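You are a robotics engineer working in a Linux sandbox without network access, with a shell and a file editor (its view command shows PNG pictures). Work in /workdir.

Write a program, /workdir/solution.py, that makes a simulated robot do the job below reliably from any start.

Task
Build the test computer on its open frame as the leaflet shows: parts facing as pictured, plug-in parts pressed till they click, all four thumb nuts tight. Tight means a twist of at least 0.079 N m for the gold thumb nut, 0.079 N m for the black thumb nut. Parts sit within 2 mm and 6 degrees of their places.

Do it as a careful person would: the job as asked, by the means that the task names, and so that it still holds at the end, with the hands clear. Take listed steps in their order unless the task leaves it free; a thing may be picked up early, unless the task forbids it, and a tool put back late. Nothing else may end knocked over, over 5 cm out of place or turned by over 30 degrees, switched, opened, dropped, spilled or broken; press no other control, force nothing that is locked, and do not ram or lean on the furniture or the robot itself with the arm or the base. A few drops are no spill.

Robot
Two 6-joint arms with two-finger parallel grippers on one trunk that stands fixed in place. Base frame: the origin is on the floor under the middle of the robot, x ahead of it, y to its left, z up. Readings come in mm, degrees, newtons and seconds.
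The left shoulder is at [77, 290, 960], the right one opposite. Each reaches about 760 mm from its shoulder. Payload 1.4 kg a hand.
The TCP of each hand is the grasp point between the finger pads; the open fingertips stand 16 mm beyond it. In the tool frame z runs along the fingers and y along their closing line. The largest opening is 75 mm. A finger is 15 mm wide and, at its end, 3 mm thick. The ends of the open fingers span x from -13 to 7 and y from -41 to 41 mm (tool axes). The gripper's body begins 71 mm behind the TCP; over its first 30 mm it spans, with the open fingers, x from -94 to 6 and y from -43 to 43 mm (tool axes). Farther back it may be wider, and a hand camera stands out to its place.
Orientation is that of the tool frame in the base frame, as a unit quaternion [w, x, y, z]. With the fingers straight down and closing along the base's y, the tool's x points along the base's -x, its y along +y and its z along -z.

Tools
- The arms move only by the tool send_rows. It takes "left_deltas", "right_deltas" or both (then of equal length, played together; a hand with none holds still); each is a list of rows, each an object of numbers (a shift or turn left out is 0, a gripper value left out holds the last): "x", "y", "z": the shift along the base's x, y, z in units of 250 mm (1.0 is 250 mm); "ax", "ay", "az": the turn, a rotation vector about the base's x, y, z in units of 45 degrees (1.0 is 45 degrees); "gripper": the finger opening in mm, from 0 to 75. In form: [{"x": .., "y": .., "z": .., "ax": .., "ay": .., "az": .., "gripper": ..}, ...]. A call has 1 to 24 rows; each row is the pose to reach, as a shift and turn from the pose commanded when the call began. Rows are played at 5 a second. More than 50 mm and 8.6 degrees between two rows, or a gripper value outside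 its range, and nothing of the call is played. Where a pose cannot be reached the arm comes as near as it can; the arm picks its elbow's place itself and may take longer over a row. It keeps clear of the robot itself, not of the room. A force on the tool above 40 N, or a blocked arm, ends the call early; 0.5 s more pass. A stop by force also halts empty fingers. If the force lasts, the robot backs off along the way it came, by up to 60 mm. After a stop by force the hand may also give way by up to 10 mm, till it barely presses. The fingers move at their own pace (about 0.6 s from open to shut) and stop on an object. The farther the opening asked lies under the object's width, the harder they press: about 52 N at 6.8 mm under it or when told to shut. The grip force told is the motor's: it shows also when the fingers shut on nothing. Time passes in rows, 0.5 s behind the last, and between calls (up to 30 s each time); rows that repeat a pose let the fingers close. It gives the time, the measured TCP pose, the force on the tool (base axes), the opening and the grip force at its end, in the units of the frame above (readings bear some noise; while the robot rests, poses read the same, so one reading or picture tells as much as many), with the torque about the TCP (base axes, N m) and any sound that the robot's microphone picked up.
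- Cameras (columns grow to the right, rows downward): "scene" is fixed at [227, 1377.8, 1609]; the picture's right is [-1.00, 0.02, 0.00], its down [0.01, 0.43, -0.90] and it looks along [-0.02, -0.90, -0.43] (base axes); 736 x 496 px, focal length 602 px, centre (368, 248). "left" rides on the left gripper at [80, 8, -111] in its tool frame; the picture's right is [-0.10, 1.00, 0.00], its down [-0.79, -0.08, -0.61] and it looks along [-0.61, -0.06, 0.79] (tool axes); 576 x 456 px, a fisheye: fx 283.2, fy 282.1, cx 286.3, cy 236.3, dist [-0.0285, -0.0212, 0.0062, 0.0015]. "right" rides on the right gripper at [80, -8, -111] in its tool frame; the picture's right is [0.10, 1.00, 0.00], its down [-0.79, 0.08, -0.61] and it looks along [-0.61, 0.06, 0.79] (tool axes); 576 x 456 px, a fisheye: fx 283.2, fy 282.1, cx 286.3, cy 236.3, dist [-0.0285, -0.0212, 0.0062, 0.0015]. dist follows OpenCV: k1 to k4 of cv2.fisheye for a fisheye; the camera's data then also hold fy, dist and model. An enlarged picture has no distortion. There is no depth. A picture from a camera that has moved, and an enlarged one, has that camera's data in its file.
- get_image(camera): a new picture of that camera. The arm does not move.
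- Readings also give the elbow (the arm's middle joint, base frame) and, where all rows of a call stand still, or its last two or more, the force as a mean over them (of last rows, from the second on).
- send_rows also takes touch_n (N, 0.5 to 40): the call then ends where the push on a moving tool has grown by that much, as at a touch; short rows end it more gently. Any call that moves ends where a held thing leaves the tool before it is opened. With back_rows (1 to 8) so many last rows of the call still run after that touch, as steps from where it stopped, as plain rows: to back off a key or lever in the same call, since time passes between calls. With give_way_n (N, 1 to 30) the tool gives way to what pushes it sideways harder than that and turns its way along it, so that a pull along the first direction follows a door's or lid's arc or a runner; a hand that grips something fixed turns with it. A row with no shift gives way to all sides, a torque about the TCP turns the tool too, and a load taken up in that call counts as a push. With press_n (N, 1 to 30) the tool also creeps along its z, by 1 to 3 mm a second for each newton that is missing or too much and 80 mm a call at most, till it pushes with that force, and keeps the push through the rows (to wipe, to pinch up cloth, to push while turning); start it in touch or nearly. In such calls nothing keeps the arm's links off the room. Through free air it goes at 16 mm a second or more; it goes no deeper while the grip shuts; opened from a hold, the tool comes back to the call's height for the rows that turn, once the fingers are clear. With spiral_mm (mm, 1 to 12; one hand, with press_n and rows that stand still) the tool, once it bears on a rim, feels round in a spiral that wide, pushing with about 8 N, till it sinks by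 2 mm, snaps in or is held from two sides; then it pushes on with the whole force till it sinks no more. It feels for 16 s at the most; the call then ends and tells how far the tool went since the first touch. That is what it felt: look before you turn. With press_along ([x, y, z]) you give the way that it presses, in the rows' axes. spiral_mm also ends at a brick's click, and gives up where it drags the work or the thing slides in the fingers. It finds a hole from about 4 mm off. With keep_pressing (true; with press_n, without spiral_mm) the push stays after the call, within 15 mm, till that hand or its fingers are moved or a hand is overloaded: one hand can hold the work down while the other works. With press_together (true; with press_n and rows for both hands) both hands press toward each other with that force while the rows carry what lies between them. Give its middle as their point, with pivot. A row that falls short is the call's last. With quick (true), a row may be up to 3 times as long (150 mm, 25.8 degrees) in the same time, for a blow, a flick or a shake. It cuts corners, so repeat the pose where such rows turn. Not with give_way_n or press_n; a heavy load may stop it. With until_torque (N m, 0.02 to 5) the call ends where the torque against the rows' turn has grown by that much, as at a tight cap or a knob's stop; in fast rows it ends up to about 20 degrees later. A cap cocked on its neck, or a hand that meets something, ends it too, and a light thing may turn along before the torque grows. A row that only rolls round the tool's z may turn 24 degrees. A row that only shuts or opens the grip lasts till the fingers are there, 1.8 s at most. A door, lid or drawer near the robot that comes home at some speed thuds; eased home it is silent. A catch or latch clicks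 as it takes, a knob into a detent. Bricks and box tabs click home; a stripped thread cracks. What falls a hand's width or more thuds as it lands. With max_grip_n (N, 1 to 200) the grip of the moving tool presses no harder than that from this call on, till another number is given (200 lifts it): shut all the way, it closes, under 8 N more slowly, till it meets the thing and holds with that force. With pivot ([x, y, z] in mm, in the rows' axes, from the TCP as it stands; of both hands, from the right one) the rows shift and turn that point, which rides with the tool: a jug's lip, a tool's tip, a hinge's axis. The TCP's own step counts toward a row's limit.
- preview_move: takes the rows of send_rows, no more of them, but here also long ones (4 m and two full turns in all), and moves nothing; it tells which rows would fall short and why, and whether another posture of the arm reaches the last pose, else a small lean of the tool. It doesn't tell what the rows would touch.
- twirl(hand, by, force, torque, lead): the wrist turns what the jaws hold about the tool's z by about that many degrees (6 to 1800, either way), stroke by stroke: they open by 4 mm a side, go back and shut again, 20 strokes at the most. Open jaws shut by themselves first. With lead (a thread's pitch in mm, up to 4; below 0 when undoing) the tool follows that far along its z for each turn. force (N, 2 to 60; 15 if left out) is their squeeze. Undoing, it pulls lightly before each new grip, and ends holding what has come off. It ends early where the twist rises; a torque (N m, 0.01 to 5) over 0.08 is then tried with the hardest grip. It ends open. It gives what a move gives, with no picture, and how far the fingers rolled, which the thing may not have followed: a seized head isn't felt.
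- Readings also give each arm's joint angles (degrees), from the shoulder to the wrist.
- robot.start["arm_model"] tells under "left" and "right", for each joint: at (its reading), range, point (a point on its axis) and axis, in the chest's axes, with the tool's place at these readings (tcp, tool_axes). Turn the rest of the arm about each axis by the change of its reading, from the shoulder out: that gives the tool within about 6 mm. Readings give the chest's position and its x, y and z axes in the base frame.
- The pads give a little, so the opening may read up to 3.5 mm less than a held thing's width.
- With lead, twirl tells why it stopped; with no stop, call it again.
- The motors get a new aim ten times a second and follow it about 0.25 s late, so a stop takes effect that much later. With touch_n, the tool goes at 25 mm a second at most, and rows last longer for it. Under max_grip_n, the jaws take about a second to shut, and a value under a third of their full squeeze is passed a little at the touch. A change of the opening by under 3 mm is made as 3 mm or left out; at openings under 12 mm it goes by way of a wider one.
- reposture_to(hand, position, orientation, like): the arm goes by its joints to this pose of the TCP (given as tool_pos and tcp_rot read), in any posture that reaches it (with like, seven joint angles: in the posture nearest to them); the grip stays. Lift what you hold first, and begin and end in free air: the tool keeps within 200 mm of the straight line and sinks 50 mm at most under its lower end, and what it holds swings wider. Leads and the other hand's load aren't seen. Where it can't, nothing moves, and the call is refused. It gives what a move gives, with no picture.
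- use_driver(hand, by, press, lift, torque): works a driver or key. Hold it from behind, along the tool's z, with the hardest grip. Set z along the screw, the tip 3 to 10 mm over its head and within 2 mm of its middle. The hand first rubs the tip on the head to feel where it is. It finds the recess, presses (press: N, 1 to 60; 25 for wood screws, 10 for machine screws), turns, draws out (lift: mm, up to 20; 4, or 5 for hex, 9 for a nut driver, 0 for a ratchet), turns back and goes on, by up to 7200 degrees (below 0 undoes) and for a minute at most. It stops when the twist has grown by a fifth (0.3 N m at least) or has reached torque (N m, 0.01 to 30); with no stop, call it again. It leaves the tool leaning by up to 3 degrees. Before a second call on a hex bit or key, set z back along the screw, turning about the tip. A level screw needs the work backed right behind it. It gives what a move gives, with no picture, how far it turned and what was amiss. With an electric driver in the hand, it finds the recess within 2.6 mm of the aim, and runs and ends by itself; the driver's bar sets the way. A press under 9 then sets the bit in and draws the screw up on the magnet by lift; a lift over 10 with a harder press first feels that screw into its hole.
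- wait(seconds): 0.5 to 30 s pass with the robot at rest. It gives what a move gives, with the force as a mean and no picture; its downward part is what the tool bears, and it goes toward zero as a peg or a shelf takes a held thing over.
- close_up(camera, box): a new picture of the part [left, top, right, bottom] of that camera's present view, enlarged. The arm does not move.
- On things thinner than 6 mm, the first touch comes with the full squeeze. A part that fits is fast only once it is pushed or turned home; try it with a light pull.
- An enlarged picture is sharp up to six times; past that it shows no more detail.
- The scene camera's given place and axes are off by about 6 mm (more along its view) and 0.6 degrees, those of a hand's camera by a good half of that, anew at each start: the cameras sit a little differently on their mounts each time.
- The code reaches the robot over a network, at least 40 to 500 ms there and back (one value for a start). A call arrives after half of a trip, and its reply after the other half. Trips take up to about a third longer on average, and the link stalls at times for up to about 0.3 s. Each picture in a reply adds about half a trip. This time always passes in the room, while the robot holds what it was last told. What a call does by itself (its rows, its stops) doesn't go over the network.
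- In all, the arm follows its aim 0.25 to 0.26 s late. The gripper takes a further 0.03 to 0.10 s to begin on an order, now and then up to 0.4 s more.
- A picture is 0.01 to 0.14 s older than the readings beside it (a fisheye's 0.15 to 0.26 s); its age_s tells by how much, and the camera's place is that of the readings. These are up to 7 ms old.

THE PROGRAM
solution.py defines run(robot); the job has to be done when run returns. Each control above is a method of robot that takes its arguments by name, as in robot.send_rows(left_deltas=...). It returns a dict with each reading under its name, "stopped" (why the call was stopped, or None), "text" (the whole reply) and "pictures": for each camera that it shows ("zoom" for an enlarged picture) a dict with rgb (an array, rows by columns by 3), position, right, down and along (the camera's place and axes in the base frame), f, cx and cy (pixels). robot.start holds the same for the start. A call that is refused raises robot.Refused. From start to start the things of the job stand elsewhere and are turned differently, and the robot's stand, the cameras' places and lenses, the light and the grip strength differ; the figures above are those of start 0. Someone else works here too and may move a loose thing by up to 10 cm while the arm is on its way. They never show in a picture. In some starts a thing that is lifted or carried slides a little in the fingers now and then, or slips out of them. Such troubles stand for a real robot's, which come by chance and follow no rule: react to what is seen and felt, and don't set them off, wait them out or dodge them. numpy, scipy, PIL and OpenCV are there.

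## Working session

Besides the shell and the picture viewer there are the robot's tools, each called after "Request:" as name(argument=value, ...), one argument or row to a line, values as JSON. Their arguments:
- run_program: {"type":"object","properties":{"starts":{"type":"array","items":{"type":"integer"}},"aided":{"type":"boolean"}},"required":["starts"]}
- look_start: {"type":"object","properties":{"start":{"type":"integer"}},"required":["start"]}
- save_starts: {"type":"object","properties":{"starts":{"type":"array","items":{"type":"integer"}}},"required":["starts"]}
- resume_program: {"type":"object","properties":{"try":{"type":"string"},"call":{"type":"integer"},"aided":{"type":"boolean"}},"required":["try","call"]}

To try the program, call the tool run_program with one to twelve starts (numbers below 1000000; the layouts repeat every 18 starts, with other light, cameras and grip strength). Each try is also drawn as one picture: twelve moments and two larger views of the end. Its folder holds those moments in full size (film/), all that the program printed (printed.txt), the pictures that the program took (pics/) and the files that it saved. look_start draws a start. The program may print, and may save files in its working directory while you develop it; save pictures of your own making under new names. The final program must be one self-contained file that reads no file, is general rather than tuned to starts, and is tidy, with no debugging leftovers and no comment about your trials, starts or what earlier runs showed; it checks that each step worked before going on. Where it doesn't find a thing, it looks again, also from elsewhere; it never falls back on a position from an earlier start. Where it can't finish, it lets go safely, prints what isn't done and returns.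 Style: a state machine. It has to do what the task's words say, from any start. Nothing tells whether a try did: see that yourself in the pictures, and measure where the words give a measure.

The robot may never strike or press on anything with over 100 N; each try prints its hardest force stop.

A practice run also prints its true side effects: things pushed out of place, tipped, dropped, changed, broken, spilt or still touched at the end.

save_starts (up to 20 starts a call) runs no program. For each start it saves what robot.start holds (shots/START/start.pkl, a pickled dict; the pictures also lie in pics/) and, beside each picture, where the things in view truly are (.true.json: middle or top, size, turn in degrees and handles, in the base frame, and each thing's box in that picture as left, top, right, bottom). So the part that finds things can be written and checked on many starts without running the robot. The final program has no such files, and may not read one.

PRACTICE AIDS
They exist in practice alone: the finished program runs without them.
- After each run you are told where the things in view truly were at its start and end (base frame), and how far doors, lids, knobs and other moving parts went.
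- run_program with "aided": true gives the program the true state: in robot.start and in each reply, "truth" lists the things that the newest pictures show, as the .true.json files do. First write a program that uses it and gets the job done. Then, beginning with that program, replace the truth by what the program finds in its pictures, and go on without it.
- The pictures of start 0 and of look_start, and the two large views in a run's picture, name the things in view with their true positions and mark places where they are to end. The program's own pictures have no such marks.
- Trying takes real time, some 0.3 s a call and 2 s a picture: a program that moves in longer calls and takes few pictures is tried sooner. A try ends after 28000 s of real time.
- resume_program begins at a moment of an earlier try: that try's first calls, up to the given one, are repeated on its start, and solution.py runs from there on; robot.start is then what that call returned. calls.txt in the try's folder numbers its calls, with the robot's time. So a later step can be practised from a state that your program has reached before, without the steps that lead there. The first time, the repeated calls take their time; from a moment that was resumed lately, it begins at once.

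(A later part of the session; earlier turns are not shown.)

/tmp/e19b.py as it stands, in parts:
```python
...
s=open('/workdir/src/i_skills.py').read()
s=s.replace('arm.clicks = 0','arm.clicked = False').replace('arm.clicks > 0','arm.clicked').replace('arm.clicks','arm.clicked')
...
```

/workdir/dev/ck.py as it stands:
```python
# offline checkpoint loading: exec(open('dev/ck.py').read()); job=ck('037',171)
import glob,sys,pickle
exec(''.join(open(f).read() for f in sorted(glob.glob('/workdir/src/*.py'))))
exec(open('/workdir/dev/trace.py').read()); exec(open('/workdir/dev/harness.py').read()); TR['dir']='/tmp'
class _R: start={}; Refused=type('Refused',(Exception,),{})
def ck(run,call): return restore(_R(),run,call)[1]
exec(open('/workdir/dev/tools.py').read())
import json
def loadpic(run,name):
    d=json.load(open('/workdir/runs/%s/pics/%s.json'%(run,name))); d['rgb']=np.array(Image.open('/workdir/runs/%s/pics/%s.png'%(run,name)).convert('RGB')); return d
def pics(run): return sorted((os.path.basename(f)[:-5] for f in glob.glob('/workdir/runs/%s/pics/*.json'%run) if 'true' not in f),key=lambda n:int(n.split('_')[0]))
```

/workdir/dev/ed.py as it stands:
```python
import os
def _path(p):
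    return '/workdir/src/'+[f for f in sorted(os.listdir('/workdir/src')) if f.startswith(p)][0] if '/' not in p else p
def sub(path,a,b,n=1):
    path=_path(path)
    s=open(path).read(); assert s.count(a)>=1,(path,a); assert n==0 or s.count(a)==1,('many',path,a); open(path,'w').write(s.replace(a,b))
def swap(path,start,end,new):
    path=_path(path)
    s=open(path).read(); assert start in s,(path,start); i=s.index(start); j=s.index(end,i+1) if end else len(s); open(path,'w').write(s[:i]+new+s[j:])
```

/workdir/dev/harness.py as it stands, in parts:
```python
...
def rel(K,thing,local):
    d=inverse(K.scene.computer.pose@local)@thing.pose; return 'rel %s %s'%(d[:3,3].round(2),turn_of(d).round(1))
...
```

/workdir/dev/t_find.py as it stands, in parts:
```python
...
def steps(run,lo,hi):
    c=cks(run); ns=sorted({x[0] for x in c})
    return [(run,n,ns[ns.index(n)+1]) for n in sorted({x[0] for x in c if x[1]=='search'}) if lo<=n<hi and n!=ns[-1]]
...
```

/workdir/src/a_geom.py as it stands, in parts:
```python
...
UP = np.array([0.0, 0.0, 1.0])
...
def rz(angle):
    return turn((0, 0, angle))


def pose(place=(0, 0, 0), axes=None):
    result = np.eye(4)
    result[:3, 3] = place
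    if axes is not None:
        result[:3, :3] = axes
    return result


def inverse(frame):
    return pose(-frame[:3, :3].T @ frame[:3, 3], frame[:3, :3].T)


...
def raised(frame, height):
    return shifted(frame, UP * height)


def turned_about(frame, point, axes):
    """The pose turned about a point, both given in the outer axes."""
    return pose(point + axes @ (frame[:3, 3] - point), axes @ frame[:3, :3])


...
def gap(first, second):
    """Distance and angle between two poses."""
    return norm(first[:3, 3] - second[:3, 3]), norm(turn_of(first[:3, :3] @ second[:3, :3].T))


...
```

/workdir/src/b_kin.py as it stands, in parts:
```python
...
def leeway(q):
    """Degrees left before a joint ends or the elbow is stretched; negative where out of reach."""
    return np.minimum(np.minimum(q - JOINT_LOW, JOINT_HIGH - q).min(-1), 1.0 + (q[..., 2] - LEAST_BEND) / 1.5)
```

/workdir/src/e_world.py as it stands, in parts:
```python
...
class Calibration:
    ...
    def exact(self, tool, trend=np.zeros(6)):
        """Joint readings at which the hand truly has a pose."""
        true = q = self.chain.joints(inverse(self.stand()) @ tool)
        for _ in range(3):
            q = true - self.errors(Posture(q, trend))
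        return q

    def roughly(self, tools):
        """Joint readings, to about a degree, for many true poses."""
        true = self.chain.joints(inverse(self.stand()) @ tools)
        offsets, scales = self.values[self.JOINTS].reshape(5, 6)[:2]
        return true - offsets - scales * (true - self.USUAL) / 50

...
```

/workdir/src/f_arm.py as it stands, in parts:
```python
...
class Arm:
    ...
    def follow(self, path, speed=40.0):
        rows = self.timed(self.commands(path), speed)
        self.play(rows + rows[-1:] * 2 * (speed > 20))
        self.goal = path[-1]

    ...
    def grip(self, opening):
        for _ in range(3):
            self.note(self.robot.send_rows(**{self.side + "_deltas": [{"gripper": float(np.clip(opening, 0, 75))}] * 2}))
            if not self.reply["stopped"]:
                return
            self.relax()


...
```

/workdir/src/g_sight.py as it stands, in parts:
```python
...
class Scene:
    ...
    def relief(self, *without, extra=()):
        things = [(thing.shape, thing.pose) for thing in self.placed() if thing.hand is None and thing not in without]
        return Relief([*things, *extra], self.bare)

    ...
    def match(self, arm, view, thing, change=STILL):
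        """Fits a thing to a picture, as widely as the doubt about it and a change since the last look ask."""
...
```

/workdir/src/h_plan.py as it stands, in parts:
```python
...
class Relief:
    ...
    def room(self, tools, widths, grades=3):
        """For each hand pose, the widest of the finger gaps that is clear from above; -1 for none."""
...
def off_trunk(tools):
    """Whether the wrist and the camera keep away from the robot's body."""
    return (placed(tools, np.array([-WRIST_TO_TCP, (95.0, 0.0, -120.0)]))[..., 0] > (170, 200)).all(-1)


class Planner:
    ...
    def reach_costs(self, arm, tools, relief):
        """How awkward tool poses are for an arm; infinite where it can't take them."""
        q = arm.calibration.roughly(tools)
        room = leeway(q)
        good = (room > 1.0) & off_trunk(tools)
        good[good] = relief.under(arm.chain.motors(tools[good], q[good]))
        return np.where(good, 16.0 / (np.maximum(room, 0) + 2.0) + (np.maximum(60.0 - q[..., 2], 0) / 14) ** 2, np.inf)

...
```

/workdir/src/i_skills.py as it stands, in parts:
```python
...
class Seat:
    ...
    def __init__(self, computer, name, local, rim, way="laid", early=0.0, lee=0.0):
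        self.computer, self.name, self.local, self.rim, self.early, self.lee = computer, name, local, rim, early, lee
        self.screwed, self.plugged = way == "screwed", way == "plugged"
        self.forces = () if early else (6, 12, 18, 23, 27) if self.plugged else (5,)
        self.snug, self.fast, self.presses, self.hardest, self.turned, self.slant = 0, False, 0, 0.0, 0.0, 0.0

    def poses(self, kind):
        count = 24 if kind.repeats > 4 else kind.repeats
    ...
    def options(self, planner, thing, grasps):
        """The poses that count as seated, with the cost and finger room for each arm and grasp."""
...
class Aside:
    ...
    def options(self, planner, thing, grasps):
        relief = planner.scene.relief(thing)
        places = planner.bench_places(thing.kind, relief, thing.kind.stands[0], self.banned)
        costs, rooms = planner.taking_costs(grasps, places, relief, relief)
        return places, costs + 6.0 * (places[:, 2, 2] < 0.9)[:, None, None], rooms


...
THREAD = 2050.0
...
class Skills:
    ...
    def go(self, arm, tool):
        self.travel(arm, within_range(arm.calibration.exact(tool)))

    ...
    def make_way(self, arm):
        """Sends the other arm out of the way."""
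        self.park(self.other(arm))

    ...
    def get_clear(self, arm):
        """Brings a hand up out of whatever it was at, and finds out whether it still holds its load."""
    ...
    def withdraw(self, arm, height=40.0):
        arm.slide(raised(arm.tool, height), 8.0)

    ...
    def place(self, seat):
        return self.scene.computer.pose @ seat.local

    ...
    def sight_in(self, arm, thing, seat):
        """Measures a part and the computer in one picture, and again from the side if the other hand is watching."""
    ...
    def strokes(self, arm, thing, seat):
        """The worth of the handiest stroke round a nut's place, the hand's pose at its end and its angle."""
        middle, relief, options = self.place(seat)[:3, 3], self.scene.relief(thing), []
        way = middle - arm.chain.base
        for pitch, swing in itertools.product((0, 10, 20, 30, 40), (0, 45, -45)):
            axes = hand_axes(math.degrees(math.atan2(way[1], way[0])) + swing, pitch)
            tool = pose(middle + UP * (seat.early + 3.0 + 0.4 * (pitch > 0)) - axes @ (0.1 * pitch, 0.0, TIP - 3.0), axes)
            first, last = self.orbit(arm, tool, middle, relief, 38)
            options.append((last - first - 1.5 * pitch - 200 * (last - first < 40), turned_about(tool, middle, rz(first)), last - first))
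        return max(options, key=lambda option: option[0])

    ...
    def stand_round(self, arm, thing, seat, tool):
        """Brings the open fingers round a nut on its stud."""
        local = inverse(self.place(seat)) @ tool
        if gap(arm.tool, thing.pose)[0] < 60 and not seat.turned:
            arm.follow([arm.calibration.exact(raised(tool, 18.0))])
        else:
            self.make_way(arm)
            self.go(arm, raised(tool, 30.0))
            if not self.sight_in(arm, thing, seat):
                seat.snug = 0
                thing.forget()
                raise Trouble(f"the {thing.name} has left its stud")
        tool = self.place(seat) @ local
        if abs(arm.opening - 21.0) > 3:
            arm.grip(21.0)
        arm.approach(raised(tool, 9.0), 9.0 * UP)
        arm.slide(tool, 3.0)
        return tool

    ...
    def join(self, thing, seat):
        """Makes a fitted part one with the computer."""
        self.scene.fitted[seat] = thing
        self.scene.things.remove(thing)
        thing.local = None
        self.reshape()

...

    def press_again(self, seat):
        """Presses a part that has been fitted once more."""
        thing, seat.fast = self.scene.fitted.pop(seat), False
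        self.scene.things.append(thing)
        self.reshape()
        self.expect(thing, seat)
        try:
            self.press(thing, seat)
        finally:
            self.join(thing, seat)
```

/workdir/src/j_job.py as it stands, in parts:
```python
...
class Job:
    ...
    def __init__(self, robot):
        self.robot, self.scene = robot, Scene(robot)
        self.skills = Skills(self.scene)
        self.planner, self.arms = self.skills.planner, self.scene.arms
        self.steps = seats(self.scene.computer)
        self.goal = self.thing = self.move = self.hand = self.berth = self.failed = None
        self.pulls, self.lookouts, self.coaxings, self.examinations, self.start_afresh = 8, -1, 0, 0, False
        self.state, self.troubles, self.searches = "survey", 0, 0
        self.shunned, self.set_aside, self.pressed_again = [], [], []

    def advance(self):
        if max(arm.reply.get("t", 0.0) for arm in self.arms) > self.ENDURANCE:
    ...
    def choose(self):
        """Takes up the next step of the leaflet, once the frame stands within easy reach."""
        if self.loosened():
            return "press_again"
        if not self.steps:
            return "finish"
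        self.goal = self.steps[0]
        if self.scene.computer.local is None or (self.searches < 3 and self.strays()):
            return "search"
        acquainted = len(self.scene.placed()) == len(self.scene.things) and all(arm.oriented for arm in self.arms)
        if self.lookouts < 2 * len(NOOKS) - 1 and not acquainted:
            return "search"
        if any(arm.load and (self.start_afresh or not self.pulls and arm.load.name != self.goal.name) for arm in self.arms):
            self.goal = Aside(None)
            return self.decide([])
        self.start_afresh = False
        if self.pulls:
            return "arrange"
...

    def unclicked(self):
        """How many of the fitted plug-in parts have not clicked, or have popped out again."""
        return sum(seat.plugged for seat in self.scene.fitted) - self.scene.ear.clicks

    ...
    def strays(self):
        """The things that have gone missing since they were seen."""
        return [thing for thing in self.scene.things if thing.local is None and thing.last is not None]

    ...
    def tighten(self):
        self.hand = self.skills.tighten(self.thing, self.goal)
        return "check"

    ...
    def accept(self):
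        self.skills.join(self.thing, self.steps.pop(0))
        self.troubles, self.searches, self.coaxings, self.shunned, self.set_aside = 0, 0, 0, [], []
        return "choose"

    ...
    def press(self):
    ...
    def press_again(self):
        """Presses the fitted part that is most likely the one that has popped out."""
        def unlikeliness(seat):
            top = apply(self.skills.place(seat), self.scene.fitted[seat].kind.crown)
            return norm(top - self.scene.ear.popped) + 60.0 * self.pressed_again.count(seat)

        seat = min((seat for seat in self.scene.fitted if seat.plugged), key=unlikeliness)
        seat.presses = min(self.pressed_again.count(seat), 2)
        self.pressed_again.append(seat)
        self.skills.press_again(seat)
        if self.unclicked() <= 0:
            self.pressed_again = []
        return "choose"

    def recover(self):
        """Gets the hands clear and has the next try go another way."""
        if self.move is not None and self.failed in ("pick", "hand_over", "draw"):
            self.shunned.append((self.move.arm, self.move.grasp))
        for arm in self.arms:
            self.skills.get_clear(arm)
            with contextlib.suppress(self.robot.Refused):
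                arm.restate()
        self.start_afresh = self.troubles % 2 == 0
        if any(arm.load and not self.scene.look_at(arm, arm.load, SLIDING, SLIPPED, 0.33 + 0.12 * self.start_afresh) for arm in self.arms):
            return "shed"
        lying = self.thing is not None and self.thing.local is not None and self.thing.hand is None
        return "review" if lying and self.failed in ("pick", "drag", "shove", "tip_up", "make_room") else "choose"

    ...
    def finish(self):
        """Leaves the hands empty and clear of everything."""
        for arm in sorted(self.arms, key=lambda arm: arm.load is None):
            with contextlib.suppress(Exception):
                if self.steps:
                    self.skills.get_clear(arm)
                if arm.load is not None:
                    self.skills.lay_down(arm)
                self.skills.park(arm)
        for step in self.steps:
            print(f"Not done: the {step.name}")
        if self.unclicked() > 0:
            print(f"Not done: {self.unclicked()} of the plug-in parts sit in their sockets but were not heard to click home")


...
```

```bash
cd /workdir && mkdir -p old/ctx33 && cp src/*.py old/ctx33/ && cat > /tmp/e.py <<'EOF'
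exec(open('/workdir/dev/ed.py').read())
sub('i_skills','''        self.snug, self.fast, self.presses, self.hardest, self.turned, self.slant = 0, False, 0, 0.0, 0.0, 0.0
''','''        self.snug, self.fast, self.presses, self.hardest, self.turned, self.slant = 0, False, 0, 0.0, 0.0, 0.0
        self.hemmed = False
''')
sub('i_skills','''        way = middle - arm.chain.base
        for pitch, swing in itertools.product((0, 10, 20, 30, 40), (0, 45, -45)):
''','''        way = middle - arm.chain.base
        stances = ((0, -10, -20), range(-180, 180, 30)) if seat.hemmed else ((0, 10, 20, 30, 40), (0, 45, -45))
        for pitch, swing in itertools.product(*stances):
''')
sub('i_skills','0.4 * (pitch > 0)) - axes @','0.4 * (pitch != 0)) - axes @')
sub('i_skills','''            options.append((last - first - 1.5 * pitch - 200 * (last - first < 40), turned_about(tool, middle, rz(first)), last - first))
''','''            angle = last - first
            spare = seat.hemmed * max(angle - 35, 0) / 3
            options.append((angle - 1.5 * abs(pitch) - 200 * (angle < 40), turned_about(tool, middle, rz(first + spare)), angle - 2 * spare))
''')
sub('i_skills','''        if gap(arm.tool, thing.pose)[0] < 60 and not seat.turned:
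            arm.follow([arm.calibration.exact(raised(tool, 18.0))])
        else:
            self.make_way(arm)
            self.go(arm, raised(tool, 30.0))
            if not self.sight_in(arm, thing, seat):
''','''        if gap(arm.tool, thing.pose)[0] < 60 and not seat.turned:
            arm.follow([arm.calibration.exact(raised(tool, 18.0))])
        else:
            self.make_way(arm)
            if seat.hemmed:
                arm.grip(21.0)
            self.go(arm, raised(tool, 30.0))
            if not (self.sight_in(arm, thing, seat) or seat.hemmed):
''')
sub('i_skills','''    def press_again(self, seat):
        """Presses a part that has been fitted once more."""
''','''    def tighten_again(self, thing, seat):
        """Turns a nut on with short strokes between the parts that now stand round it, until it is felt to be tight."""
        seat.hemmed, seat.snug, seat.turned = True, 0, THREAD + 150.0
        self.withdraw(self.tighten(thing, seat), 25.0)

    def go_over(self, seat, skill):
        """Works once more at a part that has been fitted."""
''')
sub('i_skills','''        try:
            self.press(thing, seat)
        finally:
            self.join(thing, seat)''','''        try:
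            skill(thing, seat)
        finally:
            self.join(thing, seat)''')
sub('j_job','self.skills.press_again(seat)','self.skills.go_over(seat, self.skills.press)')
sub('j_job','''        self.shunned, self.set_aside, self.pressed_again = [], [], []
''','''        self.shunned, self.set_aside, self.pressed_again = [], [], []
        self.unchecked = [seat for seat in self.steps if seat.name == "gold nut"]
''')
sub('j_job','''        if not self.steps:
            return "finish"
        self.goal = self.steps[0]
        if self.scene.computer.local is None or (self.searches < 3 and self.strays()):
            return "search"
''','''        if not self.steps:
            return self.wind_up()
        self.goal = self.steps[0]
        if self.scene.computer.local is None or (self.searches < 3 and self.strays()):
            return "search"
''')
sub('j_job','''    def unclicked(self):
''','''    def wind_up(self):
        """The mainboard's nuts can work loose while the rest is fitted, so they are gone over at the end."""
        if not self.unchecked or self.troubles > 4:
            return "finish"
        return "search" if self.scene.computer.local is None else "tighten_again"

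    def unclicked(self):
''')
sub('j_job','''    def recover(self):
''','''    def tighten_again(self):
        seat = self.unchecked.pop(0)
        self.unchecked.append(seat)
        self.skills.go_over(seat, self.skills.tighten_again)
        self.unchecked.remove(seat)
        return "choose"

    def recover(self):
''')
sub('j_job','''                if self.steps:
                    self.skills.get_clear(arm)''','''                if self.steps or self.unchecked:
                    self.skills.get_clear(arm)''')
sub('j_job','''        if self.unclicked() > 0:
            print(''','''        if self.unchecked and not self.steps:
            print(f"Not done: {len(self.unchecked)} of the gold nuts were tightened but could not be checked again at the end")
        if self.unclicked() > 0:
            print(''')
EOF
python3 /tmp/e.py && cat > /tmp/t2.py <<'EOF'
import sys,time
exec(open('/workdir/dev/ck.py').read())
np.set_printoptions(precision=0,suppress=True,linewidth=170)
for run in sys.argv[1:]:
  run='068_start'+run
  m=[re.match(r'== checkpoint (\d+) (finish|accept) card',l) for l in open('/workdir/runs/%s/printed.txt'%run)]
  m=[x for x in m if x][-1]
  job=ck(run,int(m[1]))
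  if job.steps: job.accept()
  S=job.skills; C=job.scene.computer.pose
  for seat in [s for s in job.scene.fitted if s.name=='gold nut']:
    seat.hemmed=True
    def skill(thing,seat):
      t=time.time()
      for arm in job.arms:
        w,end,a=S.strokes(arm,thing,seat); L=inverse(C)@end
        print(run[-3:],C[:2,3],round(math.degrees(math.atan2(C[1,0],C[0,0]))),seat.local[:2,3],arm.side,'worth',w,'stroke',round(a),'z',L[:3,2]*10,'xdir',round(math.degrees(math.atan2(L[1,0],L[0,0]))),'q',arm.calibration.exact(end),round(time.time()-t,1))
    S.go_over(seat,skill)
EOF
export OMP_NUM_THREADS=1; (timeout 60 python3 /tmp/t2.py 143 145 147 148 150 151 > /tmp/a1.txt 2>&1 & timeout 60 python3 /tmp/t2.py 152 153 155 156 157 159 > /tmp/a2.txt 2>&1; wait); cat /tmp/a1.txt /tmp/a2.txt; cat dev/harness.py | head -70
```

```text
143 [441.  38.] -1 [-78.  98.] left worth -220.0 stroke -20 z [  0.  -0. -10.] xdir -18 q [  31.   24.  122.   33.   92. -170.] 0.3
143 [441.  38.] -1 [-78.  98.] right worth -205.0 stroke 10 z [  2.  -0. -10.] xdir -14 q [  62.   66.   48.   63.  101. -102.] 0.5
143 [441.  38.] -1 [-78. -58.] left worth 70.0 stroke 47 z [  0.  -0. -10.] xdir 36 q [ 53.  48.  79.  51.  92. -95.] 0.2
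143 [441.  38.] -1 [-78. -58.] right worth -220.0 stroke -20 z [  0.  -0. -10.] xdir 53 q [ 41.  35. 105.  40.  91. 169.] 0.4
145 [444. 156.] -4 [-78.  98.] left worth -210.0 stroke 20 z [ 1. -3. -9.] xdir -74 q [-12.  27. 127.  27.  67.  92.] 0.3
145 [444. 156.] -4 [-78.  98.] right worth -220.0 stroke -20 z [  0.   0. -10.] xdir 75 q [ 59.  83.   7.  90.  88. 166.] 0.5
145 [444. 156.] -4 [-78. -58.] left worth 70.0 stroke 47 z [  0.   0. -10.] xdir 43 q [  39.   31.  111.   38.   86. -102.] 0.2
145 [444. 156.] -4 [-78. -58.] right worth -220.0 stroke -20 z [  0.   0. -10.] xdir 67 q [ 51.  52.  74.  54.  88. 165.] 0.4
147 [467. 155.] -1 [-78.  98.] left worth -220.0 stroke -20 z [  0.   0. -10.] xdir 4 q [  12.   21.  127.   27.   91. -170.] 0.3
147 [467. 155.] -1 [-78.  98.] right worth -220.0 stroke -20 z [  0.   0. -10.] xdir 71 q [ 56.  84.   5.  89.  87. 169.] 0.5
147 [467. 155.] -1 [-78. -58.] left worth 60.0 stroke 43 z [  0.   0. -10.] xdir 48 q [ 40.  37. 101.  37.  91. -98.] 0.2
147 [467. 155.] -1 [-78. -58.] right worth -215.0 stroke 0 z [  2.  -0. -10.] xdir -8 q [  55.   56.   68.   50.   97. -113.] 0.3
148 [441.  19.] 1 [-78.  98.] left worth -220.0 stroke -20 z [  0.  -0. -10.] xdir -22 q [  32.   25.  121.   32.   90. -170.] 0.3
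148 [441.  19.] 1 [-78.  98.] right worth -170.0 stroke 30 z [  0.  -0. -10.] xdir -37 q [ 59.  69.  39.  68.  90. -83.] 0.4
148 [441.  19.] 1 [-78. -58.] left worth 80.0 stroke 50 z [  0.  -0. -10.] xdir 36 q [ 53.  51.  75.  52.  90. -91.] 0.2
148 [441.  19.] 1 [-78. -58.] right worth -215.0 stroke 0 z [ -0.   2. -10.] xdir 100 q [ 31.  35. 108.  31.  81. 113.] 0.3
150 [453.  51.] -1 [-78.  98.] left worth -220.0 stroke -20 z [  0.  -0. -10.] xdir -14 q [  26.   24.  123.   32.   91. -169.] 0.3
150 [453.  51.] -1 [-78.  98.] right worth -220.0 stroke -20 z [  0.  -0. -10.] xdir 66 q [ 53.  71.  37.  75.  91. 173.] 0.4
150 [453.  51.] -1 [-78. -58.] left worth 80.0 stroke 50 z [  0.  -0. -10.] xdir 32 q [ 50.  45.  86.  47.  91. -99.] 0.2
150 [453.  51.] -1 [-78. -58.] right worth -220.0 stroke -20 z [  0.  -0. -10.] xdir 54 q [ 41.  40.  96.  46.  91. 172.] 0.3
151 [472. 206.] 0 [-78.  98.] left worth -215.0 stroke 0 z [  1.  -1. -10.] xdir -59 q [-12.  25. 126.  27.  79. 109.] 0.3
151 [472. 206.] 0 [-78.  98.] right worth -220.0 stroke -20 z [  0.  -0. -10.] xdir 71 q [ 60.  83.   2.  95.  89. 167.] 0.4
151 [472. 206.] 0 [-78. -58.] left worth 60.0 stroke 43 z [  0.  -0. -10.] xdir 44 q [  31.   33.  109.   39.   88. -105.] 0.2
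151 [472. 206.] 0 [-78. -58.] right worth -220.0 stroke -20 z [  0.  -0. -10.] xdir 64 q [ 52.  67.  44.  69.  89. 166.] 0.3
152 [479.   4.] 2 [-78.  98.] left worth -220.0 stroke -20 z [  0.  -0. -10.] xdir -23 q [  32.   31.  112.   37.   89. -168.] 0.4
152 [479.   4.] 2 [-78.  98.] right worth -180.0 stroke 20 z [  0.  -0. -10.] xdir -32 q [ 55.  67.  44.  67.  89. -93.] 0.5
152 [479.   4.] 2 [-78. -58.] left worth 60.0 stroke 43 z [  0.  -0. -10.] xdir 20 q [  51.   57.   64.   58.   89. -106.] 0.2
152 [479.   4.] 2 [-78. -58.] right worth -215.0 stroke 0 z [ -0.   2. -10.] xdir 93 q [ 26.  37. 103.  34.  80. 113.] 0.4
153 [486.  80.] -94 [-78.  98.] left worth -220.0 stroke -20 z [  0.   0. -10.] xdir 88 q [  17.   67.   45.   67.   89. -170.] 0.3
153 [486.  80.] -94 [-78.  98.] right worth -220.0 stroke -20 z [  0.   0. -10.] xdir 145 q [ 39.  83.   1.  94.  89. 168.] 0.4
153 [486.  80.] -94 [-78. -58.] left worth -180.0 stroke 20 z [  0.   0. -10.] xdir -6 q [15. 39. 97. 42. 89. 93.] 0.2
153 [486.  80.] -94 [-78. -58.] right worth -220.0 stroke -20 z [  0.   0. -10.] xdir 155 q [ 50.  82.  12.  84.  89. 168.] 0.4
155 [442.   2.] 0 [-78.  98.] left worth -220.0 stroke -20 z [  0.   0. -10.] xdir -23 q [  34.   27.  118.   33.   88. -170.] 0.3
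155 [442.   2.] 0 [-78.  98.] right worth -180.0 stroke 20 z [  0.   0. -10.] xdir -37 q [ 55.  68.  42.  72.  87. -90.] 0.5
155 [442.   2.] 0 [-78. -58.] left worth 80.0 stroke 50 z [  0.   0. -10.] xdir 36 q [ 54.  54.  69.  55.  88. -91.] 0.2
155 [442.   2.] 0 [-78. -58.] right worth -200.0 stroke 0 z [  0.   0. -10.] xdir 99 q [ 30.  38. 101.  44.  87. 109.] 0.4
156 [430.  95.] 2 [-78.  98.] left worth -220.0 stroke -20 z [  0.  -0. -10.] xdir -13 q [  22.   17.  135.   28.   88. -168.] 0.3
156 [430.  95.] 2 [-78.  98.] right worth -220.0 stroke -20 z [  0.  -0. -10.] xdir 67 q [ 59.  77.  23.  79.  92. 168.] 0.5
156 [430.  95.] 2 [-78. -58.] left worth 80.0 stroke 50 z [  0.  -0. -10.] xdir 31 q [ 48.  37. 101.  41.  88. -98.] 0.2
156 [430.  95.] 2 [-78. -58.] right worth -220.0 stroke -20 z [  0.  -0. -10.] xdir 56 q [ 48.  41.  95.  45.  92. 168.] 0.4
157 [445. 101.] -1 [-78.  98.] left worth -220.0 stroke -20 z [  0.  -0. -10.] xdir -7 q [  19.   18.  132.   26.   91. -168.] 0.3
157 [445. 101.] -1 [-78.  98.] right worth -220.0 stroke -20 z [  0.  -0. -10.] xdir 69 q [ 56.  83.  11.  88.  89. 169.] 0.5
157 [445. 101.] -1 [-78. -58.] left worth 80.0 stroke 50 z [  0.  -0. -10.] xdir 36 q [ 46.  36. 102.  38.  91. -97.] 0.2
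157 [445. 101.] -1 [-78. -58.] right worth -215.0 stroke 0 z [  2.  -0. -10.] xdir -11 q [  55.   48.   83.   46.   99. -112.] 0.4
159 [423.  41.] 6 [-78.  98.] left worth -220.0 stroke -20 z [  0.  -0. -10.] xdir -28 q [  32.   20.  130.   34.   88. -168.] 0.3
159 [423.  41.] 6 [-78.  98.] right worth -180.0 stroke 20 z [  0.  -0. -10.] xdir -39 q [ 62.  70.  38.  77.  91. -87.] 0.4
159 [423.  41.] 6 [-78. -58.] left worth 90.0 stroke 53 z [  0.  -0. -10.] xdir 24 q [ 52.  46.  85.  53.  88. -95.] 0.2
159 [423.  41.] 6 [-78. -58.] right worth -200.0 stroke 0 z [  0.  -0. -10.] xdir 97 q [ 37.  38. 101.  47.  91. 113.] 0.4
import io, sys, types
class Proxy:
    def __init__(s,robot,n=0): s.t=0; s.text=robot.start.get('text',''); s._r=robot; s.n=n; s.start=robot.start; s.Refused=robot.Refused
    def __getattr__(s,name):
        if name.startswith('_'): raise AttributeError(name)
        f=getattr(s._r,name)
        def g(**k):
            s.n+=1; r=f(**k); s.t=r.get('t',s.t); s.text=r.get('text','')
            h=[l for l in r.get('text','').splitlines() if l.startswith('heard')]
            if h or r.get('stopped') or 'out of reach' in r.get('text',''): print('   #%d %s %s %s'%(s.n,name,h,r.get('stopped')),[l for l in r['text'].splitlines() if 'reach' in l or 'body' in l])
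            return r
        return g
G=globals()
class Pk(pickle.Pickler):
    def persistent_id(s,o):
        if isinstance(o,Proxy): return 'robot'
        if isinstance(o,type) and G.get(o.__name__) is o and o.__module__==G['__name__']: return 'class:'+o.__name__
        if 'Kind' in G and isinstance(o,Kind) and getattr(o,'key',None): return 'kind:'+o.key
        if isinstance(o,np.ndarray) and o.size>200000: return 'none'
        if isinstance(o,Relief): return 'none'
class Up(pickle.Unpickler):
    def persistent_load(s,p):
        if p=='robot': return s.robot
        if p=='none': return None
        if p.startswith('kind:'): return s.kinds[p[5:]]
        return G[p[6:]]
def save(robot,obj,tag=''):
    for n,k in obj.scene.kinds.items(): k.key=n
    with open('ck%04d.pkl'%robot.n,'wb') as f: Pk(f).dump((obj,TR['n']))
    open('ck%04d.txt'%robot.n,'w').write(robot.text)
    print('== checkpoint',robot.n,tag)
def restore(robot,run,call):
    robot=Proxy(robot,call)
    u=Up(open(glob.glob('/workdir/runs/%s*/ck%04d.pkl'%(run,call))[0],'rb')); u.robot=robot; u.kinds=catalogue()
    obj,TR['n']=u.load()
    obj.scene.__dict__.pop('bare',None); obj.scene.bench.shape=joined([(obj.scene.mat,pose()),*trays()])
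    for t in obj.scene.things:
        if getattr(t,'last',None) is not None and t.last.ndim==1: t.last=pose(t.last)
    for o,d in [(obj,dict(failed=None,start_afresh=False,hand=None,lookouts=20,examinations=0,coaxings=0,set_aside=[]))]+[(t,dict(last=None,certain=True)) for t in obj.scene.things]+EXTRA(obj):
        for k,v in d.items(): o.__dict__.setdefault(k,v)
    if not hasattr(obj.scene,'ear'):
        obj.scene.ear=Ear(); obj.scene.fitted={}; obj.pressed_again=[]
        for a in obj.arms: a.ear=obj.scene.ear
    for t in obj.scene.things:
        if t is not obj.scene.computer: t.shape=t.kind.shape
    return robot,obj
import glob
def where(scene):
    for t in scene.things: print('  %-14s'%t.name,None if t.local is None else ((t.middle-scene.bench.pose[:3,3]).round(1).tolist(),round(heading(t.pose)),round(lean(t.pose))),t.seen)
def rel(K,thing,local):
    d=inverse(K.scene.computer.pose@local)@thing.pose; return 'rel %s %s'%(d[:3,3].round(2),turn_of(d).round(1))
def snap(K,A,points,margin=20):
    v=K.scene.zoom(A,points,margin); TR['n']+=1; cv2.imwrite('m%03d.jpg'%TR['n'],np.clip(v.rgb,0,255).astype(np.uint8)[::-1,::-1,::-1]); print('snap',TR['n'])

def drive(robot,job,until=None,stop_on_trouble=True,skip=(),patience=99,cap=4200):
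    """runs the state machine with checkpoints"""
    t0=time.time()
    while job.state is not None:
        st=job.state
        if st=='choose' and job.troubles>=patience and job.steps:
            s=job.steps.pop(0); print('!!!! GIVING UP',s.name); job.troubles,job.searches,job.coaxings,job.shunned,job.start_afresh=0,0,0,[],True
            if s.name=='cooler': job.steps.pop(0)
            if s.name=='mainboard': return
        while job.state=='choose' and job.steps and job.steps[0].name in skip: job.steps.pop(0)
        if st not in('choose',): save(robot,job,'%s %s t=%.0f real=%.0f'%(st,job.thing and job.thing.name,robot.t,time.time()-t0))
        if until and until(job): return
        if time.time()-t0>cap: print('!!!! TIME CAP'); return
        if st=='recover' and stop_on_trouble: return
        job.advance()
    print('END calls',robot.n,'t',robot.t,'real %.0f cpu %.0f'%(time.time()-t0,time.process_time()))
```

```bash
cd /workdir && sed -n '/    def way(self/,/    def [a-z_]*(self/p' src/h_plan.py | head -80; sed -n '/^def hand_body/,/^def /p' src/d_models.py; sed -n '/    def measure(self/,/    def [a-z_]*(self/p' src/g_sight.py; tail -60 runs/070_start145/solution.py
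```

```text
    def way(self, arm, q):
        """Joint positions that lead to q: up, across and down."""
        relief = self.scene.relief()
        for aside, height in itertools.product((0, 60, 130), BENCH_TOP + np.r_[40:160:20, 160:330:35]):
            rise, fall = self.lifted(arm, arm.goal, height, aside), self.lifted(arm, q, height, aside)
            for between in ([], [arm.resting]):
                stops = [rise[-1], *between, fall[-1]]
                if (not between or height > BENCH_TOP + 220) and all(self.passes(arm, a, b, relief) for a, b in zip(stops, stops[1:])):
                    return rise[1:] + between + fall[::-1]
        raise Trouble(f"no free way for the {arm.side} arm")
def hand_body():
    """Gripper body, wrist and camera in the tool frame."""
    return [box((-94, 7), (-43, 43), (-101, -62), None, sharp=False),
            rod(-44, 0, 60, (-200, -86), None, sides=8, sharp=False),
            box((-20, 75), (-12, 12), (-150, -125), None, sharp=False),
            box((-18, 18), (-20, 20), (-25, -1), None, pose((80, 0, -111), ry(-37)), sharp=False)]


@functools.lru_cache(maxsize=64)
def hand_shape(opening):
    def measure(self, arm, view, thing, change=STILL, upset=None, least=0.0):
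        """Measures a thing that may have moved a little or, if that fits clearly better, a good deal."""
        match = self.match(arm, view, thing, change)
        if upset is not None and (match.quality < 0.62 or match.surprise > 4.0):
            wide = self.match(arm, view, thing, upset)
            match = wide if wide.good and (wide.quality > match.quality + 0.06 or not match.good) else match
        good = match.good and match.quality >= least
        trace("measure", thing.name + "*" * (match.change is upset), match, good, view, self)
        if good and not (thing.hand is arm and thing.seen and match.moved < 0.1):
            self.adopt(thing, match)
            view.eye, thing.seen = arm.eye, True
        return good

    def exposure(self, view, thing, frame=None):
        job.advance()
    print('END calls',robot.n,'t',robot.t,'real %.0f cpu %.0f'%(time.time()-t0,time.process_time()))
def fresh(job,keep=False):
    """new step definitions for a restored job"""
    new=seats(job.scene.computer); n=len(job.steps); 
    new=new[len(new)-n:]
    if n and job.goal is job.steps[0]:
        new[0].local=job.goal.local; new[0].__dict__.update({k:v for k,v in job.goal.__dict__.items() if k in('fast','snug')}); job.goal=new[0]
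    job.steps=new

def EXTRA(job): return [(a,dict(watching=False,clicked=False)) for a in job.arms]+[(s,dict(hardest=0.,turned=0.,slant=0.)) for s in job.steps]
def which(robot,options):
    """the (run, call) among some that this resumed start is"""
    best=None
    for run,call in options:
        lines=open(glob.glob('/workdir/runs/%s*/calls.txt'%run)[0]).read().splitlines()
        t=[float(l.split()[1]) for l in lines if l.split()[0]==str(call)]
        f=glob.glob('/workdir/runs/%s*/ck%04d.txt'%(run,call))
        if 't' in robot.start and t: d=abs(robot.start['t']-t[0])
        elif f:
            import difflib; d=1-difflib.SequenceMatcher(None,open(f[0]).read(),robot.start.get('text','')).ratio()
        else: d=50
        if best is None or d<best[0]: best=d,run,call
    print('resuming',best); return best[1:]
def items(o):
    if isinstance(o,dict) and 'name' in o: yield o
    elif isinstance(o,dict):
        for v in o.values(): yield from items(v)
    elif isinstance(o,(list,tuple)):
        for v in o: yield from items(v)
def show(robot,tag,names=('gold',),near=None):
    found={}
    for cam in ('left','scene'):
        for t in items(robot.get_image(camera=cam).get('truth')):
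            if any(n in t['name'] for n in names) and (near is None or abs(t['centre'][1]-near)<30): found[str(t['centre'])]=t
        if found and near is not None: break
    for t in found.values(): print('TRUE',tag,{k:v for k,v in t.items() if k not in('box','size','name')})
def work(robot,job,thing,seat,plan):
    K=job.skills; arm=job.arms[0]; y=K.place(seat)[1,3]
    _,end,angle=K.strokes(arm,thing,seat); local=inverse(K.place(seat))@end
    K.go(arm,raised(end,30.0)); K.sight_in(arm,thing,seat); end=K.place(seat)@local
    arm.grip(21.0); arm.approach(raised(end,9.0),9.0*UP); arm.slide(end,3.0)
    middle=K.place(seat)[:3,3]
    for stroke in plan:
        far=turned_about(end,middle,rz(abs(stroke)))
        try:
            if stroke>0:
                arm.spin(end,stroke,22.0,middle=middle,opening=21.0); arm.spin(far,-stroke,18.0,middle=middle,opening=0.0)
            else:
                arm.spin(end,-stroke,18.0,middle=middle,opening=0.0)
        except Trouble as e: print(e)
        print('STROKE',stroke,round(arm.chain.mirror*(arm.posture.q[5]-arm.aim[5]),2),round(-arm.moment@arm.tool[:3,2],2),arm.opening,arm.heard)
        if stroke<0: arm.spin(far,stroke,22.0,middle=middle,opening=21.0)
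        show(robot,stroke,near=y)
    arm.grip(21.0); K.withdraw(arm,25.0)
def run(robot):
    robot,job=restore(robot,'068_start145',434)
    show(robot,'start',('gold','mainboard','frame'))
    work(robot,job,job.thing,job.goal,[70,70,120,120,-90,-90,-90,-90,-90,-90,-90,-90])
    show(robot,'end',('gold','mainboard'))
```

```bash
cd /workdir && cat > /tmp/t3.py <<'EOF'
import sys,time
exec(open('/workdir/dev/ck.py').read())
np.set_printoptions(precision=0,suppress=True,linewidth=170)
for run in sys.argv[1:]:
 run='068_start'+run
 for what in ('memory','drive'):
  m=[re.match(r'== checkpoint (\d+) (accept) '+what,l) for l in open('/workdir/runs/%s/printed.txt'%run)]
  m=[x for x in m if x][-1]
  job=ck(run,int(m[1]))
  if job.steps[0].name==what: job.accept()
  S=job.skills; C=job.scene.computer.pose
  out=[]
  for seat in [s for s in job.scene.fitted if s.name=='gold nut']:
    seat.hemmed=True
    def skill(thing,seat):
      for arm in job.arms:
        w,end,a=S.strokes(arm,thing,seat); L=inverse(C)@end
        out.append('%d %s %3d p%2d x%4d q%s'%(seat.local[1,3],arm.side[0],a,math.degrees(math.acos(min(1,-L[2,2]))),math.degrees(math.atan2(L[1,0],L[0,0])),arm.calibration.exact(end)[[2,3,5]]) if a>=20 else '')
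      if run[-3:] in('145','143') and seat.local[1,3]>0:
        arm=job.arms[0]; rel=job.scene.relief(thing); mid=S.place(seat)[:3,3]
        tools=np.array([pose(mid+UP*(8.5+16),C[:3,:3]@rz(d)@np.diag([1,-1,-1.])) for d in range(-180,180,10)])
        q=arm.calibration.roughly(tools)
        for n,v in (('leew',leeway(q)>3),('reach',np.isfinite(S.planner.reach_costs(arm,tools,rel))),('trunk',off_trunk(tools)),('room',rel.room(tools,np.full(len(tools),15.))>=0)): print('%-6s'%n,''.join('.#'[int(x)] for x in v))
    S.go_over(seat,skill)
  print(run[-3:],what,C[:2,3],' | '.join(o for o in out if o))
EOF
export OMP_NUM_THREADS=1; (timeout 60 python3 /tmp/t3.py 143 145 147 148 150 151 > /tmp/a1.txt 2>&1 & timeout 60 python3 /tmp/t3.py 152 153 155 156 157 159 > /tmp/a2.txt 2>&1; wait); cat /tmp/a1.txt /tmp/a2.txt; grep -n "JOINT_LOW\b.*=\|JOINT_HIGH.*=" src/b_kin.py; sed -n '/^def card_model/,/^def /p' src/d_models.py
```

```text
leew   ##########............##############
reach  ##########...........###############
trunk  ####################################
room   .........#....######...........#....
143 memory [442.  37.] -58 l  46 p 0 x  35 q[ 79.  51. -95.]
leew   ##########............##############
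reach  ##########...........###############
trunk  ####################################
room   ........############................
143 drive [442.  37.] -58 l  46 p 0 x  35 q[ 79.  51. -95.]
leew   ############............############
reach  #############...........############
trunk  ####################################
room   ........############...........#....
145 memory [444. 156.] 98 l  36 p20 x -92 q[116.  37.  73.] | -58 l  46 p 0 x  42 q[ 111.   38. -102.]
leew   ############............############
reach  #############...........############
trunk  ####################################
room   ........############................
145 drive [444. 156.] 98 l  36 p20 x -91 q[116.  37.  73.] | -58 l  46 p 0 x  42 q[ 111.   38. -102.]
147 memory [466. 154.] 98 l  30 p 0 x -96 q[115.  31.  81.] | -58 l  43 p 0 x  47 q[101.  37. -98.]
147 drive [467. 155.] 98 l  36 p19 x -94 q[113.  32.  72.] | -58 l  43 p 0 x  48 q[101.  37. -98.]
148 memory [442.  19.] 97 r  30 p 0 x -36 q[ 39.  68. -83.] | -58 l  50 p 0 x  35 q[ 75.  52. -91.]
148 drive [441.  19.] 97 r  30 p 0 x -36 q[ 39.  68. -83.] | -58 l  50 p 0 x  36 q[ 75.  52. -91.]
150 memory [453.  52.] -57 l  50 p 0 x  31 q[ 86.  47. -99.]
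150 drive [453.  51.] -57 l  50 p 0 x  31 q[ 86.  47. -99.]
151 memory [473. 206.] 98 l  36 p 0 x -97 q[113.  37.  75.] | -58 l  43 p 0 x  44 q[ 109.   38. -105.]
151 drive [472. 206.] 98 l  36 p 0 x -97 q[113.  37.  75.] | -58 l  43 p 0 x  44 q[ 109.   38. -105.]
152 memory [479.   4.] 98 r  20 p 0 x -32 q[ 44.  68. -93.] | -58 l  43 p 0 x  20 q[  64.   58. -106.]
152 drive [479.   4.] 98 r  20 p 0 x -32 q[ 44.  68. -93.] | -58 l  43 p 0 x  20 q[  64.   58. -106.]
153 memory [487.  80.] -58 l  20 p 0 x  -5 q[97. 42. 93.]
153 drive [486.  81.] -58 l  20 p 0 x  -5 q[97. 43. 94.]
155 memory [442.   2.] 97 r  20 p 0 x -36 q[ 42.  72. -90.] | -57 l  50 p 0 x  35 q[ 69.  55. -91.]
155 drive [442.   2.] 97 r  20 p 0 x -37 q[ 42.  72. -90.] | -57 l  50 p 0 x  35 q[ 69.  55. -91.]
156 memory [430.  95.] 97 l  20 p 0 x-102 q[125.  32.  92.] | -57 l  50 p 0 x  30 q[101.  41. -98.]
156 drive [430.  95.] -57 l  50 p 0 x  30 q[101.  41. -98.]
157 memory [445. 101.] 98 l  20 p 0 x -97 q[122.  30.  93.] | -58 l  50 p 0 x  35 q[102.  38. -97.]
157 drive [445. 101.] 98 l  20 p 0 x -97 q[122.  30.  93.] | -58 l  50 p 0 x  35 q[102.  38. -97.]
159 memory [423.  41.] 97 r  20 p 0 x -39 q[ 40.  76. -86.] | -57 l  53 p 0 x  23 q[ 85.  53. -95.]
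159 drive [423.  41.] 97 r  20 p10 x -28 q[ 49.  69. -93.] | -57 l  53 p 0 x  24 q[ 85.  53. -95.]
4:JOINT_LOW = np.array([-100.0, -88.0, 2.0, -88.0, 12.0, -118.0])
5:JOINT_HIGH = np.array([100.0, 118.0, 165.0, 88.0, 168.0, 118.0])
def card_model():
    return Shape([box((-72, 70.2), (-0.8, 0.8), (9.3, 68), (128, 60, 62)), box((-42.5, 42.5), (-0.8, 0.8), (0, 9.3), CONTACTS),
                  box((-66, 43.5), (0.8, 15.9), (16.2, 66), BLACK), box((70.2, 71.2), (-1.8, 17), (9.6, 77.4), SILVER),
                  box((57, 70.2), (0.8, 12.1), (24, 52.6), (42, 74, 125))])


CRADLE_AT = (-34.0, 0.0, 28.0)


def cooler_model():
```

```bash
cd /workdir && python3 - <<'EOF'
exec(open('/workdir/dev/ed.py').read())
sub('i_skills','((0, -10, -20), range(-180, 180, 30)) if seat.hemmed','((0, -10, -20, 20, 30, 40, 45), range(-160, 180, 20)) if seat.hemmed')
s=open('/tmp/t3.py').read().replace("('memory','drive')","('drive','card')").replace("run[-3:] in('145','143') and","0 and")
open('/tmp/t3.py','w').write(s)
EOF
export OMP_NUM_THREADS=1; (timeout 60 python3 /tmp/t3.py 143 145 147 148 150 151 > /tmp/a1.txt 2>&1 & timeout 60 python3 /tmp/t3.py 152 153 155 156 157 159 > /tmp/a2.txt 2>&1; wait); cat /tmp/a1.txt /tmp/a2.txt; grep -h "^strokes" runs/068_start*/printed.txt | sort | uniq -c | sort -k4 | head -40
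```

```text
143 drive [442.  37.] 98 l  53 p45 x 110 q[139. -11. -45.] | -58 l  46 p 0 x  35 q[ 79.  51. -95.] | -58 r  50 p40 x-161 q[127. -10.  25.]
Traceback (most recent call last):
  File "/tmp/t3.py", line 10, in <module>
    if job.steps[0].name==what: job.accept()
       ~~~~~~~~~^^^
IndexError: list index out of range
152 drive [479.   4.] 98 l  50 p40 x 111 q[128.  -6. -35.] | 98 r  20 p 0 x -32 q[ 44.  68. -93.] | -58 l  43 p 0 x  20 q[  64.   58. -106.] | -58 r  50 p40 x-161 q[129. -15.  17.]
Traceback (most recent call last):
  File "/tmp/t3.py", line 10, in <module>
    if job.steps[0].name==what: job.accept()
       ~~~~~~~~~^^^
IndexError: list index out of range
      1 strokes left -0.77 130
      1 strokes left -0.87 140
      1 strokes right -0.98 220
      2 strokes left -0.98 220
      3 strokes right -0.98 230
      4 strokes left -0.98 230
      2 strokes right -1.0 230
     21 strokes left -1.0 230
      1 strokes right -1.0 240
     12 strokes left -1.0 240
```

```bash
cd /workdir && sed -i 's/if job.steps\[0\].name==what/if job.steps and job.steps[0].name==what/' /tmp/t3.py; export OMP_NUM_THREADS=1; (timeout 80 python3 /tmp/t3.py 143 145 147 148 150 151 > /tmp/a1.txt 2>&1 & timeout 80 python3 /tmp/t3.py 152 153 155 156 157 159 > /tmp/a2.txt 2>&1; wait); cat /tmp/a1.txt /tmp/a2.txt; for f in runs/068_start*/printed.txt; do awk '/^strokes/{p=($3>-0.9)} p&&/^stroke/{print}' $f | cut -c1-100; done | tail -42
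```

```text
143 drive [442.  37.] 98 l  53 p45 x 110 q[139. -11. -45.] | -58 l  46 p 0 x  35 q[ 79.  51. -95.] | -58 r  50 p40 x-161 q[127. -10.  25.]
143 card [441.  38.] 98 l  43 p45 x 130 q[147. -27. -22.] | -58 l  46 p 0 x  35 q[ 79.  51. -95.] | -58 r  53 p45 x-158 q[132. -21.  21.]
145 drive [444. 156.] 98 l  50 p40 x 111 q[131.  19. -76.] | -58 l  46 p 0 x  42 q[ 111.   38. -102.] | -58 r  50 p40 x-157 q[97.  8. 30.]
145 card [444. 156.] 98 l  43 p45 x 124 q[141.   1. -59.] | -58 l  46 p 0 x  42 q[ 111.   38. -102.] | -58 r  53 p45 x-164 q[99.  6. 37.]
147 drive [467. 155.] 98 l  50 p40 x 108 q[128.  12. -76.] | -58 l  43 p 0 x  48 q[101.  37. -98.] | -58 r  53 p40 x-159 q[95.  4. 30.]
147 card [467. 155.] 98 l  40 p45 x 128 q[142. -15. -51.] | -58 l  43 p 0 x  48 q[101.  37. -98.] | -58 r  53 p45 x-159 q[101.  -4.  29.]
148 drive [441.  19.] 97 l  53 p40 x 106 q[134.  -4. -45.] | 97 r  30 p 0 x -36 q[ 39.  68. -83.] | -58 l  50 p 0 x  36 q[ 75.  52. -91.] | -58 r  53 p40 x-161 q[130. -16.  24.]
148 card [441.  19.] 97 l  43 p45 x 126 q[146. -26. -23.] | 97 r  30 p 0 x -36 q[ 39.  68. -83.] | -58 l  50 p 0 x  36 q[ 75.  52. -91.] | -58 r  53 p40 x-161 q[130. -16.  24.]
150 drive [453.  51.] 97 l  50 p40 x 110 q[134.  -1. -48.] | -57 l  50 p 0 x  31 q[ 86.  47. -99.] | -57 r  50 p40 x-160 q[119.  -5.  28.]
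150 card [453.  51.] 97 l  43 p45 x 124 q[143. -20. -32.] | -57 l  50 p 0 x  32 q[ 86.  47. -99.] | -57 r  50 p40 x-160 q[119.  -5.  28.]
151 drive [472. 206.] 98 l  36 p 0 x -97 q[113.  37.  75.] | -58 l  43 p 0 x  44 q[ 109.   38. -105.] | -58 r  53 p45 x-157 q[87.  5. 26.]
151 card [472. 206.] 98 l  43 p45 x 129 q[137.  -0. -58.] | -58 l  43 p 0 x  44 q[ 109.   39. -105.] | -58 r  50 p40 x-161 q[78. 16. 31.]
152 drive [479.   4.] 98 l  50 p40 x 111 q[128.  -6. -35.] | 98 r  20 p 0 x -32 q[ 44.  68. -93.] | -58 l  43 p 0 x  20 q[  64.   58. -106.] | -58 r  50 p40 x-161 q[129. -15.  17.]
152 card [479.   4.] 98 l  43 p45 x 125 q[137. -23. -20.] | 98 r  20 p 0 x -32 q[ 44.  67. -93.] | -58 l  43 p 0 x  20 q[  64.   58. -106.] | -58 r  50 p40 x-161 q[128. -15.  17.]
153 drive [486.  81.] -58 l  53 p45 x-157 q[121.   3. -55.]
153 card [486.  80.] -58 l  53 p45 x-157 q[121.   3. -55.]
155 drive [442.   2.] 97 l  50 p40 x 111 q[134.  -9. -37.] | 97 r  20 p 0 x -37 q[ 42.  72. -90.] | -57 l  50 p 0 x  35 q[ 69.  55. -91.] | -57 r  53 p40 x-162 q[130. -11.  16.]
155 card [442.   2.] 97 l  43 p45 x 125 q[143. -26. -22.] | 97 r  20 p 0 x -36 q[ 42.  72. -90.] | -57 l  50 p 0 x  35 q[ 69.  55. -91.] | -57 r  53 p40 x-162 q[130. -11.  16.]
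156 drive [430.  95.] 97 l  43 p30 x 115 q[139.   5. -44.] | -57 l  50 p 0 x  30 q[101.  41. -98.] | -57 r  50 p40 x-158 q[117.  -6.  23.]
156 card [430.  95.] 97 l  36 p45 x 118 q[151. -16. -42.] | -57 l  50 p 0 x  30 q[101.  41. -98.] | -57 r  50 p40 x-158 q[117.  -6.  23.]
157 drive [445. 101.] 98 l  53 p45 x 110 q[141.  -3. -58.] | -58 l  50 p 0 x  35 q[102.  38. -97.] | -58 r  53 p40 x-162 q[107.   2.  31.]
157 card [445. 101.] 98 l  40 p45 x 127 q[150. -22. -36.] | -58 l  50 p 0 x  35 q[102.  38. -97.] | -58 r  53 p40 x-162 q[107.   3.  31.]
159 drive [423.  41.] 97 l  40 p40 x  96 q[140.   3. -48.] | -57 l  53 p 0 x  24 q[ 85.  53. -95.] | -57 r  50 p40 x-157 q[132. -11.  13.]
159 card [423.  41.] 97 r  20 p 0 x -38 q[ 38.  77. -87.] | -57 l  53 p 0 x  24 q[ 85.  53. -95.] | -57 r  50 p40 x-157 q[132. -10.  13.]
strokes left -0.77 130
stroke True 130.0 0.51 0.06 12.7 [ 0.5  -0.71  1.05] 
stroke True 260.0 0.58 0.08 12.7 [ 0.6  -0.51  1.49] 
stroke True 390.0 0.75 0.02 13.0 [ 0.5  -0.12  1.08] 
stroke True 520.0 0.36 -0.04 12.7 [ 0.4  -0.5   1.07] 
stroke True 650.0 0.91 0.05 12.7 [ 0.31 -0.52  1.94] 
stroke True 780.0 0.61 0.11 13.0 [ 0.   -0.8   0.87] 
stroke True 910.0 0.5 -0.06 12.7 [0.29 0.09 0.48] 
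stroke True 1040.0 0.61 0.14 12.7 [ 0.6  -0.32  1.07] 
stroke True 1170.0 0.1 0.08 12.7 [ 0.8  -0.7   1.49] 
stroke True 1300.0 0.59 0.03 12.5 [ 0.29 -0.2   0.47] 
stroke True 1430.0 0.7 0.06 12.7 [ 0.6  -0.12  1.37] 
stroke True 1560.0 0.52 0.08 12.7 [ 0.89 -0.11  1.67] 
stroke True 1690.0 0.81 0.14 12.5 [ 0.21 -0.62  1.63] 
stroke True 1820.0 0.45 -0.02 12.7 [0.5  0.27 1.1 ] 
stroke True 1950.0 0.66 0.06 12.7 [ 0.4  -0.32  1.86] 
stroke True 2080.0 1.27 0.13 12.5 [ 0.4  -0.43  1.85] 
stroke True 2150.0 1.27 0.1 13.0 [-0.05  2.77 -2.56] 
strokes left -0.87 140
stroke True 140.0 0.68 0.11 12.7 [ 0.58 -1.11  1.87] 
stroke True 280.0 0.75 0.03 13.0 [ 0.87 -0.82  1.95] 
stroke True 420.0 1.01 0.01 12.5 [ 0.87 -1.21  1.94] 
stroke True 560.0 0.65 0.05 12.7 [ 0.87 -0.81  1.46] 
stroke True 700.0 0.57 0.06 13.0 [ 0.58 -0.89  0.36] 
stroke True 840.0 0.79 0.07 12.7 [ 0.78 -1.11  1.65] 
stroke True 980.0 0.61 0.09 12.7 [ 0.77 -0.91  2.25] 
stroke True 1120.0 0.63 0.07 13.0 [ 0.68 -0.89  0.35] 
stroke True 1260.0 0.51 0.02 12.7 [ 0.87 -0.8   0.96] 
stroke True 1400.0 0.73 0.04 12.7 [ 0.48 -1.01  2.16] 
stroke True 1540.0 0.55 -0.0 13.0 [ 0.88 -1.4   1.62] 
stroke True 1680.0 0.36 0.07 12.7 [ 0.77 -0.7   1.46] 
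stroke True 1820.0 0.74 -0.03 12.7 [ 0.77 -0.71  1.45] 
stroke True 1960.0 0.66 0.05 13.0 [ 0.48 -1.1   1.55] 
stroke True 2100.0 1.18 0.11 12.7 [0.76 0.38 1.69] 
stroke True 2170.0 1.16 0.13 12.7 [ 0.95  1.99 -1.27] 
```

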